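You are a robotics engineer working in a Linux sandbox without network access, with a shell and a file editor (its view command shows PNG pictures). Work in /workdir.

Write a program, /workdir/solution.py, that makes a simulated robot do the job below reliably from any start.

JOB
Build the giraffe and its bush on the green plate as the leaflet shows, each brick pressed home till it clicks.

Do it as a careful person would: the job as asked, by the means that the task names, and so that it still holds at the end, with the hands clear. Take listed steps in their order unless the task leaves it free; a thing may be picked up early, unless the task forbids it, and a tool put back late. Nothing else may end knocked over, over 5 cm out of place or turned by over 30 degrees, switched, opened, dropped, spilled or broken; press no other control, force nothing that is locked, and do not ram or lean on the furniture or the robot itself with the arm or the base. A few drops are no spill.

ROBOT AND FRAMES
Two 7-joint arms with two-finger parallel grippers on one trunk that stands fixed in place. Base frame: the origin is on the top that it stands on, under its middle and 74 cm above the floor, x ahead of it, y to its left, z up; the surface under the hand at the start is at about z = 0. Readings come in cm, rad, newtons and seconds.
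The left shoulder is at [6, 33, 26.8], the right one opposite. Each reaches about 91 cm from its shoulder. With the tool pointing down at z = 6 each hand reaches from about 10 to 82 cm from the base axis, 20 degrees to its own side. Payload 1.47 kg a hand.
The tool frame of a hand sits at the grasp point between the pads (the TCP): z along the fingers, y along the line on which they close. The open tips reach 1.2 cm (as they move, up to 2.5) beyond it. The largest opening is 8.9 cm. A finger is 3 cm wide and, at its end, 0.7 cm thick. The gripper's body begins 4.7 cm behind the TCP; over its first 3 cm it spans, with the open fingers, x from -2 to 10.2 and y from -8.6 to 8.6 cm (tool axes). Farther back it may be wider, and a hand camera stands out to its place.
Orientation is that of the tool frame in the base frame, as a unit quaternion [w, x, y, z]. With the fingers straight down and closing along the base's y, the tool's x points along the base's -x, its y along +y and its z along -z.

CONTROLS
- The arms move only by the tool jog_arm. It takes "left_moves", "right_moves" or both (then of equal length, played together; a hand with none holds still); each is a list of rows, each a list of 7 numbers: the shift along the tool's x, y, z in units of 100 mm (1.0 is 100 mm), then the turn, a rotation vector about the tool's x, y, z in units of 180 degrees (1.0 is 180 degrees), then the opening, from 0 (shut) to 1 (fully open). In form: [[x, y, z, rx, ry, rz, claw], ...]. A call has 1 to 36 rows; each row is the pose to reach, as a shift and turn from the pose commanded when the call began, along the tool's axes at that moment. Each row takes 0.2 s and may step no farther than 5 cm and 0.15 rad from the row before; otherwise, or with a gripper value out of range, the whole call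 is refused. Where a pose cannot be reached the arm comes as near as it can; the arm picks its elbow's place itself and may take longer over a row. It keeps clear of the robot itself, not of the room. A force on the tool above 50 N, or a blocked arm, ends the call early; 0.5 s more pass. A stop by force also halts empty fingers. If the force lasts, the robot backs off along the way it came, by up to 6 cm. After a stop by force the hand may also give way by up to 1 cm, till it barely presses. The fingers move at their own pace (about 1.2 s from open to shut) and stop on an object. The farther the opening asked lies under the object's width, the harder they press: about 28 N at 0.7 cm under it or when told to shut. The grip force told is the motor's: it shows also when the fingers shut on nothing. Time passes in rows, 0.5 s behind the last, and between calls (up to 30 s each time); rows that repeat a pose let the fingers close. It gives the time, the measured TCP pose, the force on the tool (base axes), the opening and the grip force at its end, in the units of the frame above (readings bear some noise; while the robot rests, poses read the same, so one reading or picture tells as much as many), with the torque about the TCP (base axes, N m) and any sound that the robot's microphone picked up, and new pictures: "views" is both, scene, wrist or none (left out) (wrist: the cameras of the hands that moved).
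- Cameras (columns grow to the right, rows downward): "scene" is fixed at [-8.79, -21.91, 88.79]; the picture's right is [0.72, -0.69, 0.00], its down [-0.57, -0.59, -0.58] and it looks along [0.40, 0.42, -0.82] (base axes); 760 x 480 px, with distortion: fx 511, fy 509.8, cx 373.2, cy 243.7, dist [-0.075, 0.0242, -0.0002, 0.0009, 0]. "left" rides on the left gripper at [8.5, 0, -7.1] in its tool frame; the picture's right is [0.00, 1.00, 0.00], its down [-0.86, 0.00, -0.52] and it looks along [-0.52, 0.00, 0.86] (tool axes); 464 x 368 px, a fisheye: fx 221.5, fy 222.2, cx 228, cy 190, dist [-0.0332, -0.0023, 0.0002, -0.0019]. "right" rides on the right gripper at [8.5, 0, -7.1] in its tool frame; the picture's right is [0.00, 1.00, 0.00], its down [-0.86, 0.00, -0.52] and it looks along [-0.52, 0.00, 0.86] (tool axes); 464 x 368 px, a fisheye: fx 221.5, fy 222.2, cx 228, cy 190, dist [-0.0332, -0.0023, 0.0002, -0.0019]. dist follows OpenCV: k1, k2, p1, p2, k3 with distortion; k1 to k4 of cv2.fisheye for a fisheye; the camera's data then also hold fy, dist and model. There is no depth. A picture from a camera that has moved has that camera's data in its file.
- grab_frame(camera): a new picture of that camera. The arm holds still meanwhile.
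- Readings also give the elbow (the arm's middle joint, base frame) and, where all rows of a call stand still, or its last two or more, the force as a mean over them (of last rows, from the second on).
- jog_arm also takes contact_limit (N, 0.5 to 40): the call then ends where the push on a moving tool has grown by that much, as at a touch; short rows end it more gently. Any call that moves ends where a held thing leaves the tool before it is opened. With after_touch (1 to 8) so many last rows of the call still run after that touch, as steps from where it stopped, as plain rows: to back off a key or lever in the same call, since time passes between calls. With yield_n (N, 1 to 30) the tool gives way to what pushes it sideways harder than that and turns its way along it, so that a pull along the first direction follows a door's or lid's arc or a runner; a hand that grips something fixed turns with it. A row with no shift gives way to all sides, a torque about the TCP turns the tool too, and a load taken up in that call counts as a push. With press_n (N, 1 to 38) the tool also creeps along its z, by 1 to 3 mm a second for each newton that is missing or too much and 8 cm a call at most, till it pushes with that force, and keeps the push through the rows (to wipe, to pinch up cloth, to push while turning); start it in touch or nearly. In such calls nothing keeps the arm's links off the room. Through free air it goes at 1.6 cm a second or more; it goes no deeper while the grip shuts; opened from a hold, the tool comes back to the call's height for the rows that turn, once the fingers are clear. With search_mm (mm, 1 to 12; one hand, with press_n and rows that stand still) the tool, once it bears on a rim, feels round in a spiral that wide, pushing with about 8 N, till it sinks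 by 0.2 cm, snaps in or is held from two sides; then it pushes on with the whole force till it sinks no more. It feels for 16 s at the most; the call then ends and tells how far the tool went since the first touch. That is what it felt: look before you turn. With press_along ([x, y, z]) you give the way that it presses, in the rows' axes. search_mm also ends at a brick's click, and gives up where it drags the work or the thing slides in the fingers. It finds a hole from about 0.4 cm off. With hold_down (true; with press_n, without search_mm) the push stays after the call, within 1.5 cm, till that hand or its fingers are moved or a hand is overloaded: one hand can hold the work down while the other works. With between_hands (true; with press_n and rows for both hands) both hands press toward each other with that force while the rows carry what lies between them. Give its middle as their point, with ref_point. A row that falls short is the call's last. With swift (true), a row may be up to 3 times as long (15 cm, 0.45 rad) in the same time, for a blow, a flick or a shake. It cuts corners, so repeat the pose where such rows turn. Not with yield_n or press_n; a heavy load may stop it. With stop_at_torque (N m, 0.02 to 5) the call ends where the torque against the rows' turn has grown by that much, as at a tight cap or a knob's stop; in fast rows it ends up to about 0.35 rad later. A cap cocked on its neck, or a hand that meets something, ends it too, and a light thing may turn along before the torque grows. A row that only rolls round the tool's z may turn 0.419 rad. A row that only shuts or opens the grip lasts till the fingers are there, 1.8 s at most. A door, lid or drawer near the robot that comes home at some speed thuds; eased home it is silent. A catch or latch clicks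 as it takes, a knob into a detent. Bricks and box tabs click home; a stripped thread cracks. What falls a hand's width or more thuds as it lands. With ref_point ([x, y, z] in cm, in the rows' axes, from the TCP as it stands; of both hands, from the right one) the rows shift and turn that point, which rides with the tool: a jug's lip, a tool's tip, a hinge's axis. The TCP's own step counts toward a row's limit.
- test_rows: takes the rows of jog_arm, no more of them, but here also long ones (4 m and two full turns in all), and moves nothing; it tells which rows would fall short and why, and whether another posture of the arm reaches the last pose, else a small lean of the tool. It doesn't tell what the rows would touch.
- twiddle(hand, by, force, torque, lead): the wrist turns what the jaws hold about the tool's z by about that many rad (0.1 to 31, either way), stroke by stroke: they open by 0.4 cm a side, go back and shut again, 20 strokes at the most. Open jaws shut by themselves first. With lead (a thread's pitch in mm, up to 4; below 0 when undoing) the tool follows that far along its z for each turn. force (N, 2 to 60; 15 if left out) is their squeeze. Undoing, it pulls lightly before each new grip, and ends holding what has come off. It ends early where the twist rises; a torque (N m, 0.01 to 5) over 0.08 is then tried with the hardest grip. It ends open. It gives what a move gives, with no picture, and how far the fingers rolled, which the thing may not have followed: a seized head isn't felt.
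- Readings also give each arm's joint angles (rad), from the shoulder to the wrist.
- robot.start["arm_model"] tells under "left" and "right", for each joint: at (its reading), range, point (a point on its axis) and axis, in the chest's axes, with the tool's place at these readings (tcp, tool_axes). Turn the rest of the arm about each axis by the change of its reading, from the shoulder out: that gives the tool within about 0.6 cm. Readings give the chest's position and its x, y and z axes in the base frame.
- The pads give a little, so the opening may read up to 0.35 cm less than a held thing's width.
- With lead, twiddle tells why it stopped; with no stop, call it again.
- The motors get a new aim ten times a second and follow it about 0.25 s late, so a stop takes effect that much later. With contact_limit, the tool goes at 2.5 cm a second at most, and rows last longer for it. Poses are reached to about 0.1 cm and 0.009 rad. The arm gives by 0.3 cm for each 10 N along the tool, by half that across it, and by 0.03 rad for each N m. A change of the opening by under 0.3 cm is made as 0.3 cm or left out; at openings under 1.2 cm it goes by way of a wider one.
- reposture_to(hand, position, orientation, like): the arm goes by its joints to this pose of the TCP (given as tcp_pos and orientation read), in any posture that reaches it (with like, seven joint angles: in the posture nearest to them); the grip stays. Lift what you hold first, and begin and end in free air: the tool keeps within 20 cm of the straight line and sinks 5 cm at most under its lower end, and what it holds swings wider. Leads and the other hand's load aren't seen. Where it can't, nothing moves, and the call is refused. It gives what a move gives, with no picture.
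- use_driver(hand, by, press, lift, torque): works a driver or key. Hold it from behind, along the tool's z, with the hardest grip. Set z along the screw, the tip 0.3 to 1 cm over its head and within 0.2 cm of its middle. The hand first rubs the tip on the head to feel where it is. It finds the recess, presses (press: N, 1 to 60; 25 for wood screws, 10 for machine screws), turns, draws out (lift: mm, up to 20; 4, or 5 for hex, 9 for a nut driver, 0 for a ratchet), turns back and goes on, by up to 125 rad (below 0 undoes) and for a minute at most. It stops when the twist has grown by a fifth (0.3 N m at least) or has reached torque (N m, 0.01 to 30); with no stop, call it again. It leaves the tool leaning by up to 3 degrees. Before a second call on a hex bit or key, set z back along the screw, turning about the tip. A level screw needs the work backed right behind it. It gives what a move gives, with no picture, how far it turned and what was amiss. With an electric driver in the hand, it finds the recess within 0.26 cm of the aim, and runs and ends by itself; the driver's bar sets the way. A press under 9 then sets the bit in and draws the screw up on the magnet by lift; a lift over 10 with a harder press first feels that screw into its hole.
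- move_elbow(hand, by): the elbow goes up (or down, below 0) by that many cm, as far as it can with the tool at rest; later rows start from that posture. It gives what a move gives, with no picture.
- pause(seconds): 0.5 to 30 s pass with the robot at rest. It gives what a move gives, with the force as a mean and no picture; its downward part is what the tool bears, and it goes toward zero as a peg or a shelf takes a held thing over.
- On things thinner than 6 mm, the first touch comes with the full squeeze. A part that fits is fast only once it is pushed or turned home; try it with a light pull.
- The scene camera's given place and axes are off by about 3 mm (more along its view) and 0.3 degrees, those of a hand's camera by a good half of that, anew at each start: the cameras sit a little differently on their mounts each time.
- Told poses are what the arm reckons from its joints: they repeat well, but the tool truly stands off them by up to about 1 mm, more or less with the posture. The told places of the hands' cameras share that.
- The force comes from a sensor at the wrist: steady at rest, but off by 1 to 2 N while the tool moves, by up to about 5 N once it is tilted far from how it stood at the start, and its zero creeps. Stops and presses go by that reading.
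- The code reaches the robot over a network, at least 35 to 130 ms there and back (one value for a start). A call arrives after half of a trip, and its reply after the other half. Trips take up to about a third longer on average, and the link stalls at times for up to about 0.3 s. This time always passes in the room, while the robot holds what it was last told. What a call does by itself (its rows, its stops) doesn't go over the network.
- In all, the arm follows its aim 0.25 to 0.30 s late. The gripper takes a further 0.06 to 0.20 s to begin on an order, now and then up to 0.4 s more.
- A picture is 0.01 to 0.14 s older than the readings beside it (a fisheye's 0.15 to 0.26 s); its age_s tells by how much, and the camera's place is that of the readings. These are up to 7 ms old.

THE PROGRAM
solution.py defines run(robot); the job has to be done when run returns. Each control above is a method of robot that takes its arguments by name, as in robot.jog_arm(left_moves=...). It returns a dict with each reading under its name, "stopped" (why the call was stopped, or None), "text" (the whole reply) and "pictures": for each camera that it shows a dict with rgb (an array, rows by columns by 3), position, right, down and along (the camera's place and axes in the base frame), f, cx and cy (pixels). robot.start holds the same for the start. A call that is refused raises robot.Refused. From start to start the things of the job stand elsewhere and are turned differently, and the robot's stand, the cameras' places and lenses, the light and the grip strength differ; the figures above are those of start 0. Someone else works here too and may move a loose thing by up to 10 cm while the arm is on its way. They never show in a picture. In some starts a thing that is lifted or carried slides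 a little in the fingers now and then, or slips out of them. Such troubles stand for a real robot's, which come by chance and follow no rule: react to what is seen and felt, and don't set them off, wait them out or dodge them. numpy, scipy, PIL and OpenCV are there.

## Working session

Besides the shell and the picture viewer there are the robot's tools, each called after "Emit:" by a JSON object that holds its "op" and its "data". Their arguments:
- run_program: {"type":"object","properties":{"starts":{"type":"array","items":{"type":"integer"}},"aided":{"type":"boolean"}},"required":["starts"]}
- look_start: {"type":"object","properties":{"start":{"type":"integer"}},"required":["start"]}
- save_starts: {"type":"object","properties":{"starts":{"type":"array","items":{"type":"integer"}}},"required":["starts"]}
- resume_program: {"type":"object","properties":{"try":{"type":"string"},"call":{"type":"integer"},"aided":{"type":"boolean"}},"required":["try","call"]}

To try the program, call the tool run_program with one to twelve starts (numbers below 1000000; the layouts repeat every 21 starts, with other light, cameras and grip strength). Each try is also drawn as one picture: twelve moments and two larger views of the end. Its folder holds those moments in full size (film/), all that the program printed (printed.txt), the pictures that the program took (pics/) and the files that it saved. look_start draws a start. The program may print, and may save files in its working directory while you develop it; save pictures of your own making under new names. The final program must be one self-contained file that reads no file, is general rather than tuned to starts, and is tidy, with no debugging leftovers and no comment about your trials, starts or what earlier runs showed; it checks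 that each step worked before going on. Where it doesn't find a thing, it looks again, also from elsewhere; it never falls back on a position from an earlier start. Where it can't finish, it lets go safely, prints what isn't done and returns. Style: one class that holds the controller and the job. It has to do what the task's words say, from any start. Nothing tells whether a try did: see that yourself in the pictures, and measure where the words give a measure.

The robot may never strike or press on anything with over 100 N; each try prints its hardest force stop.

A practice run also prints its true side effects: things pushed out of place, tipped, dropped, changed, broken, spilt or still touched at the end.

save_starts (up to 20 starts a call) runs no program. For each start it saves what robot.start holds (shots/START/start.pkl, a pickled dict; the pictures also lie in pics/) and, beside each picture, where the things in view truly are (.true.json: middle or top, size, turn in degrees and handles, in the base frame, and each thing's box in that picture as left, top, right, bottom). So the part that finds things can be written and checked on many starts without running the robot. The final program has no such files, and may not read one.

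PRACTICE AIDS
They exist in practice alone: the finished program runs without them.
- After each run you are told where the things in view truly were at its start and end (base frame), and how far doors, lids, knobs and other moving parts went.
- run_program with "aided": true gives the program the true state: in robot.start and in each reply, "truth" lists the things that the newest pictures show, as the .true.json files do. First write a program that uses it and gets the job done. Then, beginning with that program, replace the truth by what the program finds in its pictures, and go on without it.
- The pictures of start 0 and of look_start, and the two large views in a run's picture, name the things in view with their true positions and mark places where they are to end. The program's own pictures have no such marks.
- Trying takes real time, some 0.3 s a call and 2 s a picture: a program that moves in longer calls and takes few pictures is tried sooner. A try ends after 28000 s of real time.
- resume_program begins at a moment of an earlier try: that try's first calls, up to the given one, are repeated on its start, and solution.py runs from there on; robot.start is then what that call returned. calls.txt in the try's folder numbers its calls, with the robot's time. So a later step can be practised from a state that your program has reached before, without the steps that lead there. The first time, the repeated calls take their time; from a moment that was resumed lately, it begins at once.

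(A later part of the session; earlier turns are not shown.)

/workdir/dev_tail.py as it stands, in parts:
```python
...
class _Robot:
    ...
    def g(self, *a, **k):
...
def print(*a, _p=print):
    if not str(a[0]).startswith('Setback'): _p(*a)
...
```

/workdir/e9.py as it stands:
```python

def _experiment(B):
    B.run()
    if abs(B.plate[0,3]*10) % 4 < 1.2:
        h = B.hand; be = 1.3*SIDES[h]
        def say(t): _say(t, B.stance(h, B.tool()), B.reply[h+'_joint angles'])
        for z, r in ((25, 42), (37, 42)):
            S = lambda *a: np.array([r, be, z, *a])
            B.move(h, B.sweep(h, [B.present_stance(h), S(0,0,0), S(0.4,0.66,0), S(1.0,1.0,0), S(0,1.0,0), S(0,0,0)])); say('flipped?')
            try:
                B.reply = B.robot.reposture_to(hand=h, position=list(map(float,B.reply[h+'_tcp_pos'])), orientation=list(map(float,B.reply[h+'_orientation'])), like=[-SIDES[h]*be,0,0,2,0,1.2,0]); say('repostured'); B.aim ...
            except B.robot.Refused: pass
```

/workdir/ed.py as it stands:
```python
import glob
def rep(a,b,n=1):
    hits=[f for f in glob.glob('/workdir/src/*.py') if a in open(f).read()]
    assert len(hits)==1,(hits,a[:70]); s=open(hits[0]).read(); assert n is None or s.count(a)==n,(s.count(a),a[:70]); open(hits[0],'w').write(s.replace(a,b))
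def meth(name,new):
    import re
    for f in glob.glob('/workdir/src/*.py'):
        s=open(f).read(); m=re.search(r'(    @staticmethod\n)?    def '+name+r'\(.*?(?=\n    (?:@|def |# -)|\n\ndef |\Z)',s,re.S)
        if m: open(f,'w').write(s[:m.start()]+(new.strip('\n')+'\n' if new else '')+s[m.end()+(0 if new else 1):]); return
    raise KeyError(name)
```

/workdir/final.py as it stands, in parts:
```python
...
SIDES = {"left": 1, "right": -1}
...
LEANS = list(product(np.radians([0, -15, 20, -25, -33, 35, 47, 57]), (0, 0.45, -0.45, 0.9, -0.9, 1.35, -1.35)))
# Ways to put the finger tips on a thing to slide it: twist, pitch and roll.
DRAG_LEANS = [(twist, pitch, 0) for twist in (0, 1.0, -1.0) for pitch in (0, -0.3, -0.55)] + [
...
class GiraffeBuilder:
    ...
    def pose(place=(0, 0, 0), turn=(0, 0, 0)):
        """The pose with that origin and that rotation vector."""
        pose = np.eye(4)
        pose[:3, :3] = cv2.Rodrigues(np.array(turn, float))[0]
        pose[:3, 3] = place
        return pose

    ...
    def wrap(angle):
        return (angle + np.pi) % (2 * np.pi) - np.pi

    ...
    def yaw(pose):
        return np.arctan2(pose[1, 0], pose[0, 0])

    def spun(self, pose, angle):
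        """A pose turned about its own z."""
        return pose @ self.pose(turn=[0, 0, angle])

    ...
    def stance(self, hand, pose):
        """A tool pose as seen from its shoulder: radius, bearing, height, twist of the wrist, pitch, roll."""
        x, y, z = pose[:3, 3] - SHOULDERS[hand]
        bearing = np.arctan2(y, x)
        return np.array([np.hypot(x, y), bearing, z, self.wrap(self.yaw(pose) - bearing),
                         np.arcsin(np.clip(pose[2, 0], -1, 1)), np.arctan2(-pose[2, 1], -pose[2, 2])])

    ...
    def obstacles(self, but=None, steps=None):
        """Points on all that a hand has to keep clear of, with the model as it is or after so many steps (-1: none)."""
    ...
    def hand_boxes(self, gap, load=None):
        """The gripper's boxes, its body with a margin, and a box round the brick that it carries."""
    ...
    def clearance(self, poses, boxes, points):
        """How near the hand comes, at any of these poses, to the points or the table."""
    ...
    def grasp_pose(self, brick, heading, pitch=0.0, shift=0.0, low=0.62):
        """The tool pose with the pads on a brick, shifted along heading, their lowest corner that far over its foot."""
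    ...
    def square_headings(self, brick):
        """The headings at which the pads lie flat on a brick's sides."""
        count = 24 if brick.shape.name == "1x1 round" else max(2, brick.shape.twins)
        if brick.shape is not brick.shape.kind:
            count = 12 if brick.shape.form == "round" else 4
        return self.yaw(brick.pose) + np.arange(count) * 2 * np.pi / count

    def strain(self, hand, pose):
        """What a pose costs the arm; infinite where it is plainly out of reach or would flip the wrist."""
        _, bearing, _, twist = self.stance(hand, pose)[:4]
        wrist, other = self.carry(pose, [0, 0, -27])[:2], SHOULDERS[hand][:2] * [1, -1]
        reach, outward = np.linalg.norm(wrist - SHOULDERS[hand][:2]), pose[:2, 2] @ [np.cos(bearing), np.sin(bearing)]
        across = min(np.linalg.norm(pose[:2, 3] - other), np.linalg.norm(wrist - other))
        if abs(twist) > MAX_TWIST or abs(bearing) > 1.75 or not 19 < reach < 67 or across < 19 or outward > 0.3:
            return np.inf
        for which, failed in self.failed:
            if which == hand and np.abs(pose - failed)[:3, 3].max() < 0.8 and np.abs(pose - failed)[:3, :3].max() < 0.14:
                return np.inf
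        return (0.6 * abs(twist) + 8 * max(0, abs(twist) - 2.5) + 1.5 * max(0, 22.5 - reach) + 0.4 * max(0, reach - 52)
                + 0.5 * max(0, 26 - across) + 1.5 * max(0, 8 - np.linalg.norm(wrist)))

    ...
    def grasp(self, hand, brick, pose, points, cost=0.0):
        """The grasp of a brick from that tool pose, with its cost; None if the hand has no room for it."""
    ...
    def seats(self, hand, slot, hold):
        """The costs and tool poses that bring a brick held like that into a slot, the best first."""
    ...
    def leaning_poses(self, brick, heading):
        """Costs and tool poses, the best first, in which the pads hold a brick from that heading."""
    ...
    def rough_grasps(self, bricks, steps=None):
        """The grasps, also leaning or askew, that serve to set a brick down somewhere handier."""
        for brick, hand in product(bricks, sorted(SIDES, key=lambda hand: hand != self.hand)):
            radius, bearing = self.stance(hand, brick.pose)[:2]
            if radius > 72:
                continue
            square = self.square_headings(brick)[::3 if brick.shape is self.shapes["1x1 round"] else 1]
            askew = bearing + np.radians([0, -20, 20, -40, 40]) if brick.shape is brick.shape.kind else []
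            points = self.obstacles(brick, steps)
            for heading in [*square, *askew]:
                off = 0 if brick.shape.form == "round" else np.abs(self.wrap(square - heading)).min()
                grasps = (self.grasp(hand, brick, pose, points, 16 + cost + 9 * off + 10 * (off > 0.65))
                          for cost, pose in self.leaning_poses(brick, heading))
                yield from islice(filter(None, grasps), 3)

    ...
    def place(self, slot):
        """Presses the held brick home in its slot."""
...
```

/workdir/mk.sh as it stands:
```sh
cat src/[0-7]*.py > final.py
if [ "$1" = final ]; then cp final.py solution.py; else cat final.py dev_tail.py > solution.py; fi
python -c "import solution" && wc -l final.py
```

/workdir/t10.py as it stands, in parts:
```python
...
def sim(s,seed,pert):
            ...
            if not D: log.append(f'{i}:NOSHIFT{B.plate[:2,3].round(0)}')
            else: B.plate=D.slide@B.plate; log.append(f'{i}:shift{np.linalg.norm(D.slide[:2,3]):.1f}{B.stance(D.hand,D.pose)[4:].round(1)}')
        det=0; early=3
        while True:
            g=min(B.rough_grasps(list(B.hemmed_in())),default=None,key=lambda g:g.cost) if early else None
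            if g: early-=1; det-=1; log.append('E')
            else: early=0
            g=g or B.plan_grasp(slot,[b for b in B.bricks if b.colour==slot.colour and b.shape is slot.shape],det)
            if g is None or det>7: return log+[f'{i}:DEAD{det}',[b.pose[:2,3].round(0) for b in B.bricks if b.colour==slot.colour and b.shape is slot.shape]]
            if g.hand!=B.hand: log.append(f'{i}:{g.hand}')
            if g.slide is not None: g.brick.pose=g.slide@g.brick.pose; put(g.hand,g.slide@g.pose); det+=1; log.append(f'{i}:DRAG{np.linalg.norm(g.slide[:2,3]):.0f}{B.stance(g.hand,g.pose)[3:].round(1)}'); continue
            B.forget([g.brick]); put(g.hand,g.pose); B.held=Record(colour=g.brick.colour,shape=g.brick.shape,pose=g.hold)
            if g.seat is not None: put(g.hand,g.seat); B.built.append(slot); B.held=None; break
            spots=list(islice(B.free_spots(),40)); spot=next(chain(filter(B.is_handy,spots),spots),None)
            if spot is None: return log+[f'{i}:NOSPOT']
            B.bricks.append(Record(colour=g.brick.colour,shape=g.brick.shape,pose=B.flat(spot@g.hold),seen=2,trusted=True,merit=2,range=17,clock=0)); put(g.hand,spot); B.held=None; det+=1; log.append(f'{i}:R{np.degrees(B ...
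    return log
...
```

```bash
cd /workdir; sed -e 's/if g is None or det>7: return log/if g is None or det>7: globals().update(BB=B,SL=slot); return log/' t10.py | sed -e '/^if __name__/,$d' > /tmp/t10d.py; cat >> /tmp/t10d.py <<'E'
for s in (0,17):
    print(sim(s,s,0)[-2:]); B=BB; slot=SL
    br=[b for b in B.bricks if b.colour==slot.colour and b.shape is slot.shape][0]
    print('plate',B.plate[:2,3],np.degrees(B.yaw(B.plate)),'brick',br.pose[:3,3],B.stance('left',br.pose)[:2],np.degrees(B.yaw(br.pose)), B.leaflet[:2,3],np.degrees(B.yaw(B.leaflet)))
    for h in SIDES:
      for hd in B.square_headings(br):
        p=B.grasp_pose(br,hd); g=B.grasp(h,br,p,B.obstacles(but=br)); hold=np.linalg.inv(p)@br.pose
        seat=B.plate@slot.place@np.linalg.inv(hold)
        print(h,B.stance(h,p).round(2),B.strain(h,p),g and g.cost,'clear',B.clearance([p],B.hand_boxes(3.2),B.obstacles(but=br)),'seat',B.stance(h,seat).round(2),B.strain(h,seat),len(B.seats(h,slot,hold)))
    print([ (b.colour,b.shape.name,b.pose[:2,3].round(0)) for b in B.bricks])
E
cp /tmp/t10d.py t10d.py; python t10d.py
```

```text
['9:DEAD8', [array([42., 44.])]]
plate [29.1 19.9] -28.000000000000004 brick [41.8 43.5  0. ] [37.308  0.285] -170.0 [45. 20.] 0.0
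left [37.31  0.29  3.08  3.03  0.   -0.  ] inf None clear 0.6219037889405965 seat [26.56 -0.46 11.4   3.11  0.   -0.  ] inf 0
left [37.31  0.29  3.08 -0.11 -0.   -0.  ] 0.06645732085794247 None clear 0.0 seat [26.56 -0.46 11.4  -0.03 -0.   -0.  ] 0.019841497225437977 1
right [84.46  1.13  3.08  2.18  0.   -0.  ] inf None clear 0.6219037889405965 seat [59.32  1.16 11.4   1.5   0.   -0.  ] 3.8251533229440575 1
right [84.46  1.13  3.08 -0.96 -0.   -0.  ] inf None clear 0.0 seat [59.32  1.16 11.4  -1.65 -0.   -0.  ] 3.9150356173010197 1
[('yellow', '2x2 slope', array([42., 44.])), ('yellow', '2x2', array([22., 46.])), ('orange', '2x2', array([15., 53.])), ('yellow', '2x3', array([15.,  6.])), ('yellow', '2x3 slope', array([28.,  2.])), ('brown', '1x1 round', array([14., 22.])), ('brown', '1x1 round', array([23., 40.])), ('orange', '2x2', array([36., 50.]))]
['9:DEAD0', [array([38., 38.])]]
plate [27.3 17. ] 15.999999999999996 brick [38.3 37.8  0. ] [32.655  0.148] -173.0 [41. 20.] 0.0
left [32.65  0.15  3.08  3.12  0.   -0.  ] inf None clear 0.6219037889405965 seat [25.38 -0.61 11.4  -2.26  0.   -0.  ] 1.3536661450269765 1
left [32.65  0.15  3.08 -0.03 -0.   -0.  ] 0.015212454237395433 None clear 0.0 seat [25.38 -0.61 11.4   0.89 -0.   -0.  ] 0.531289447126899 1
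right [77.82  1.14  3.08  2.12  0.   -0.  ] inf None clear 0.6219037889405965 seat [55.6   1.19 11.4   2.23  0.   -0.  ] 3.089431636733969 1
right [77.82  1.14  3.08 -1.02 -0.   -0.  ] inf None clear 0.0 seat [55.6   1.19 11.4  -0.91 -0.   -0.  ] 2.292835700856967 1
[('yellow', '2x2', array([38., 49.])), ('yellow', '2x2 slope', array([38., 38.])), ('orange', '2x2', array([23., 40.])), ('orange', '2x2', array([13., 52.])), ('yellow', '2x3', array([10.,  5.])), ('yellow', '2x3 slope', array([27., -6.])), ('brown', '1x1 round', array([31., 26.])), ('brown', '1x1 round', array([30.,  8.]))]
```

```bash
cd /workdir; cat > /tmp/e.py <<'E'
import sys; sys.path.insert(0,'/workdir')
from ed import *
rep('outward > 0.3:','outward > 0.4:')
rep('''            askew = bearing + np.radians([0, -20, 20, -40, 40]) if brick.shape is brick.shape.kind else []
            points = self.obstacles(brick, steps)
            for heading in [*square, *askew]:
                off = 0 if brick.shape.form == "round" else np.abs(self.wrap(square - heading)).min()
                grasps = (self.grasp(hand, brick, pose, points, 16 + cost + 9 * off + 10 * (off > 0.65))
                          for cost, pose in self.leaning_poses(brick, heading))
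                yield from islice(filter(None, grasps), 3)''','''            askew = bearing + np.array(ASKEW) if brick.shape is brick.shape.kind else []
            points = self.obstacles(brick, steps)
            for heading in [*square, *askew]:
                off = 0 if brick.shape.form == "round" else min(self.wrap(heading - square), key=abs)
                grasps = (self.grasp(hand, brick, pose, points, 16 + cost + 9 * abs(off) + 10 * (abs(off) > 0.65))
                          for cost, pose in (self.leaning_poses(brick, heading) if abs(off) < 0.8 else []))
                for grasp in islice(filter(None, grasps), 3):
                    grasp.hold = self.spun(grasp.hold, off)
                    yield grasp''')
rep('''# Ways to put the finger tips''','''ASKEW = (0, -0.35, 0.35, -0.7, 0.7, -2.75, 2.75)  # twists at which the fingers may turn a brick square as they shut
# Ways to put the finger tips''')
E
python /tmp/e.py; python t10.py 0 2>&1 | cut -c1-200
```

```text
0 0:shift3.0[ 0. -0.] 2:R-25 6:R20 9:R-25 16:R-15 6s
1 2:R-15 9:R-15 12:R-25 6s
2 2:R-15 9:R-15 11:R-15 12:R-25 15:R-15 16:R-25 7s
3 9:R-25 12:R-15 16:R-25 8s
4 0:R-15 2:R-15 9:R-15 10:R-15 12:R-25 8s
5 0:R-15 2:R-15 9:R-15 12:R-15 14:R0 14:right 16:left 5s
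6 E 0:R-15 2:R-15 12:R-25 4s
7 2:R-15 9:R-25 11:R-15 12:R-25 4s
8 0:shift3.0[ 0. -0.] 0:R-15 2:R-25 9:R-33 12:R-25 16:R-25 9s
9 0:R-15 2:R-25 9:R-33 12:R-15 13:DEAD0 [array([8., 6.])] 5s
10 0:shift6.0[-0. -0.] 2:R-15 9:R-15 11:R-0 13:R-33 6s
11 2:R-25 9:R-25 12:R-15 6s
12 0:R-15 2:R-15 9:R-15 12:R-33 13:R-25 16:R-15 8s
13 2:R-25 9:R20 5s
14 9:DRAG8[-0.  -0.6 -0. ] 9:R20 12:R-15 4s
15 0:R-15 2:R-25 12:R-15 16:R-33 9s
16 2:R-15 8:R-15 9:R-15 11:R20 12:R-15 6s
17 0:shift6.7[ 0. -0.] 0:R-15 2:R-25 6:R20 9:DRAG8[-1.6 -0.  -0.6] 9:R-15 12:R-15 13:R-15 16:R-15 14s
18 0:R-15 2:R-15 9:DRAG9[-1.6 -0.  -0.6] 9:R20 14:R-15 5s
19 0:shift4.2[-0. -0.] 2:R-15 5:R-15 11:R-0 13:R-25 5s
20 0:R-15 1:R-15 2:R-25 9:DRAG9[ 0.  -0.5 -0. ] 9:R20 11:R-15 12:R-15 13:R-15 6s
```

```bash
cd /workdir; cat > /tmp/e.py <<'E'
import sys; sys.path.insert(0,'/workdir')
from ed import *
meth('square_headings','''
    def square_headings(self, brick, rough=False):
        """The headings at which the pads lie flat on a brick's sides; rough: any that hold it, and fewer round a round one."""
        shape = brick.shape
        count = 24 if shape.name == "1x1 round" and not rough else max(2, shape.twins)
        if rough and (shape is not shape.kind or shape.form != "slope"):
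            count = 12 if shape.form == "round" else 4
        return self.yaw(brick.pose) + np.arange(count) * 2 * np.pi / count
''')
rep('''            square = self.square_headings(brick)[::3 if brick.shape is self.shapes["1x1 round"] else 1]
''','''            square = self.square_headings(brick, rough=True)
''')
E
python /tmp/e.py; python t10.py 0 2>&1 | cut -c1-200 | grep -e DEAD -e NOS -e '^9 ' -e '^0 '; python t10.py 1 2>&1 | cut -c1-200
```

```text
0 0:shift3.0[ 0. -0.] 2:R-25 6:R20 9:R-25 16:R-15 7s
9 0:R-15 2:R-25 9:R-33 12:R-15 13:R-15 16:R-15 8s
0 2:R-25 6:R20 9:R-25 16:R-25 4s
1 2:R-15 9:R-15 12:R-25 4s
2 2:R-15 9:R-15 11:R-15 12:R-25 16:R-15 6s
3 0:shift5.4[ 0. -0.] 9:R-25 12:R-15 14:R-15 16:R-25 14s
4 0:shift6.2[ 0. -0.] 0:R-15 2:R-15 9:R-15 10:R-15 12:R-25 6s
5 0:R-15 2:R-15 9:R-15 12:R-15 16:R-15 5s
6 2:R-15 9:R-15 12:R-25 16:R-15 6s
7 2:R-15 9:R-25 11:R-15 12:R-25 15:R-25 16:R35 13s
8 0:R-15 2:R-25 9:R-33 12:R-25 14:R-15 14s
9 0:shift4.2[ 0. -0.] 0:R-15 2:R-25 9:R-33 12:R-15 13:R-15 7s
10 0:NOSHIFT[ 22. -27.] E 0:R0 1:shift15.0[-0.3 -0. ] 2:R-15 9:R-15 11:R-0 13:R-33 10s
11 2:R-25 9:R-25 12:R-15 16:R-15 5s
12 0:R-15 2:R-15 9:R-15 12:R-25 13:R-25 15:R-15 16:R-25 8s
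13 2:R-25 9:R20 6s
14 9:R57 12:R-15 15:R-15 16:R-15 8s
15 0:shift6.4[-0.3 -0. ] 0:R-15 2:R-25 12:R-25 6s
16 E 0:R-15 2:R-15 8:R-15 11:R20 12:R-15 13s
17 0:R-15 2:R-25 6:R20 9:DRAG8[1.6 0.  0.7] 9:R20 12:R-15 13:R-15 5s
18 0:shift6.4[-0.3  0. ] E 0:R-0 0:R-15 2:R-15 9:DRAG8[-1.6 -0.  -0.6] 9:R-15 7s
19 0:shift8.7[-0.3  0. ] 2:R-15 5:R-15 11:R-0 13:R-25 16:R-25 6s
20 0:R-15 1:R-15 2:R-25 9:DRAG9[ 0.  -0.5 -0. ] 9:R20 11:R-15 12:R-15 13:R-15 16:R-25 10s
```

```bash
cd /workdir; sh mk.sh; cat e9.py >> solution.py; python -c "import solution"
```

```text
1706 final.py
```

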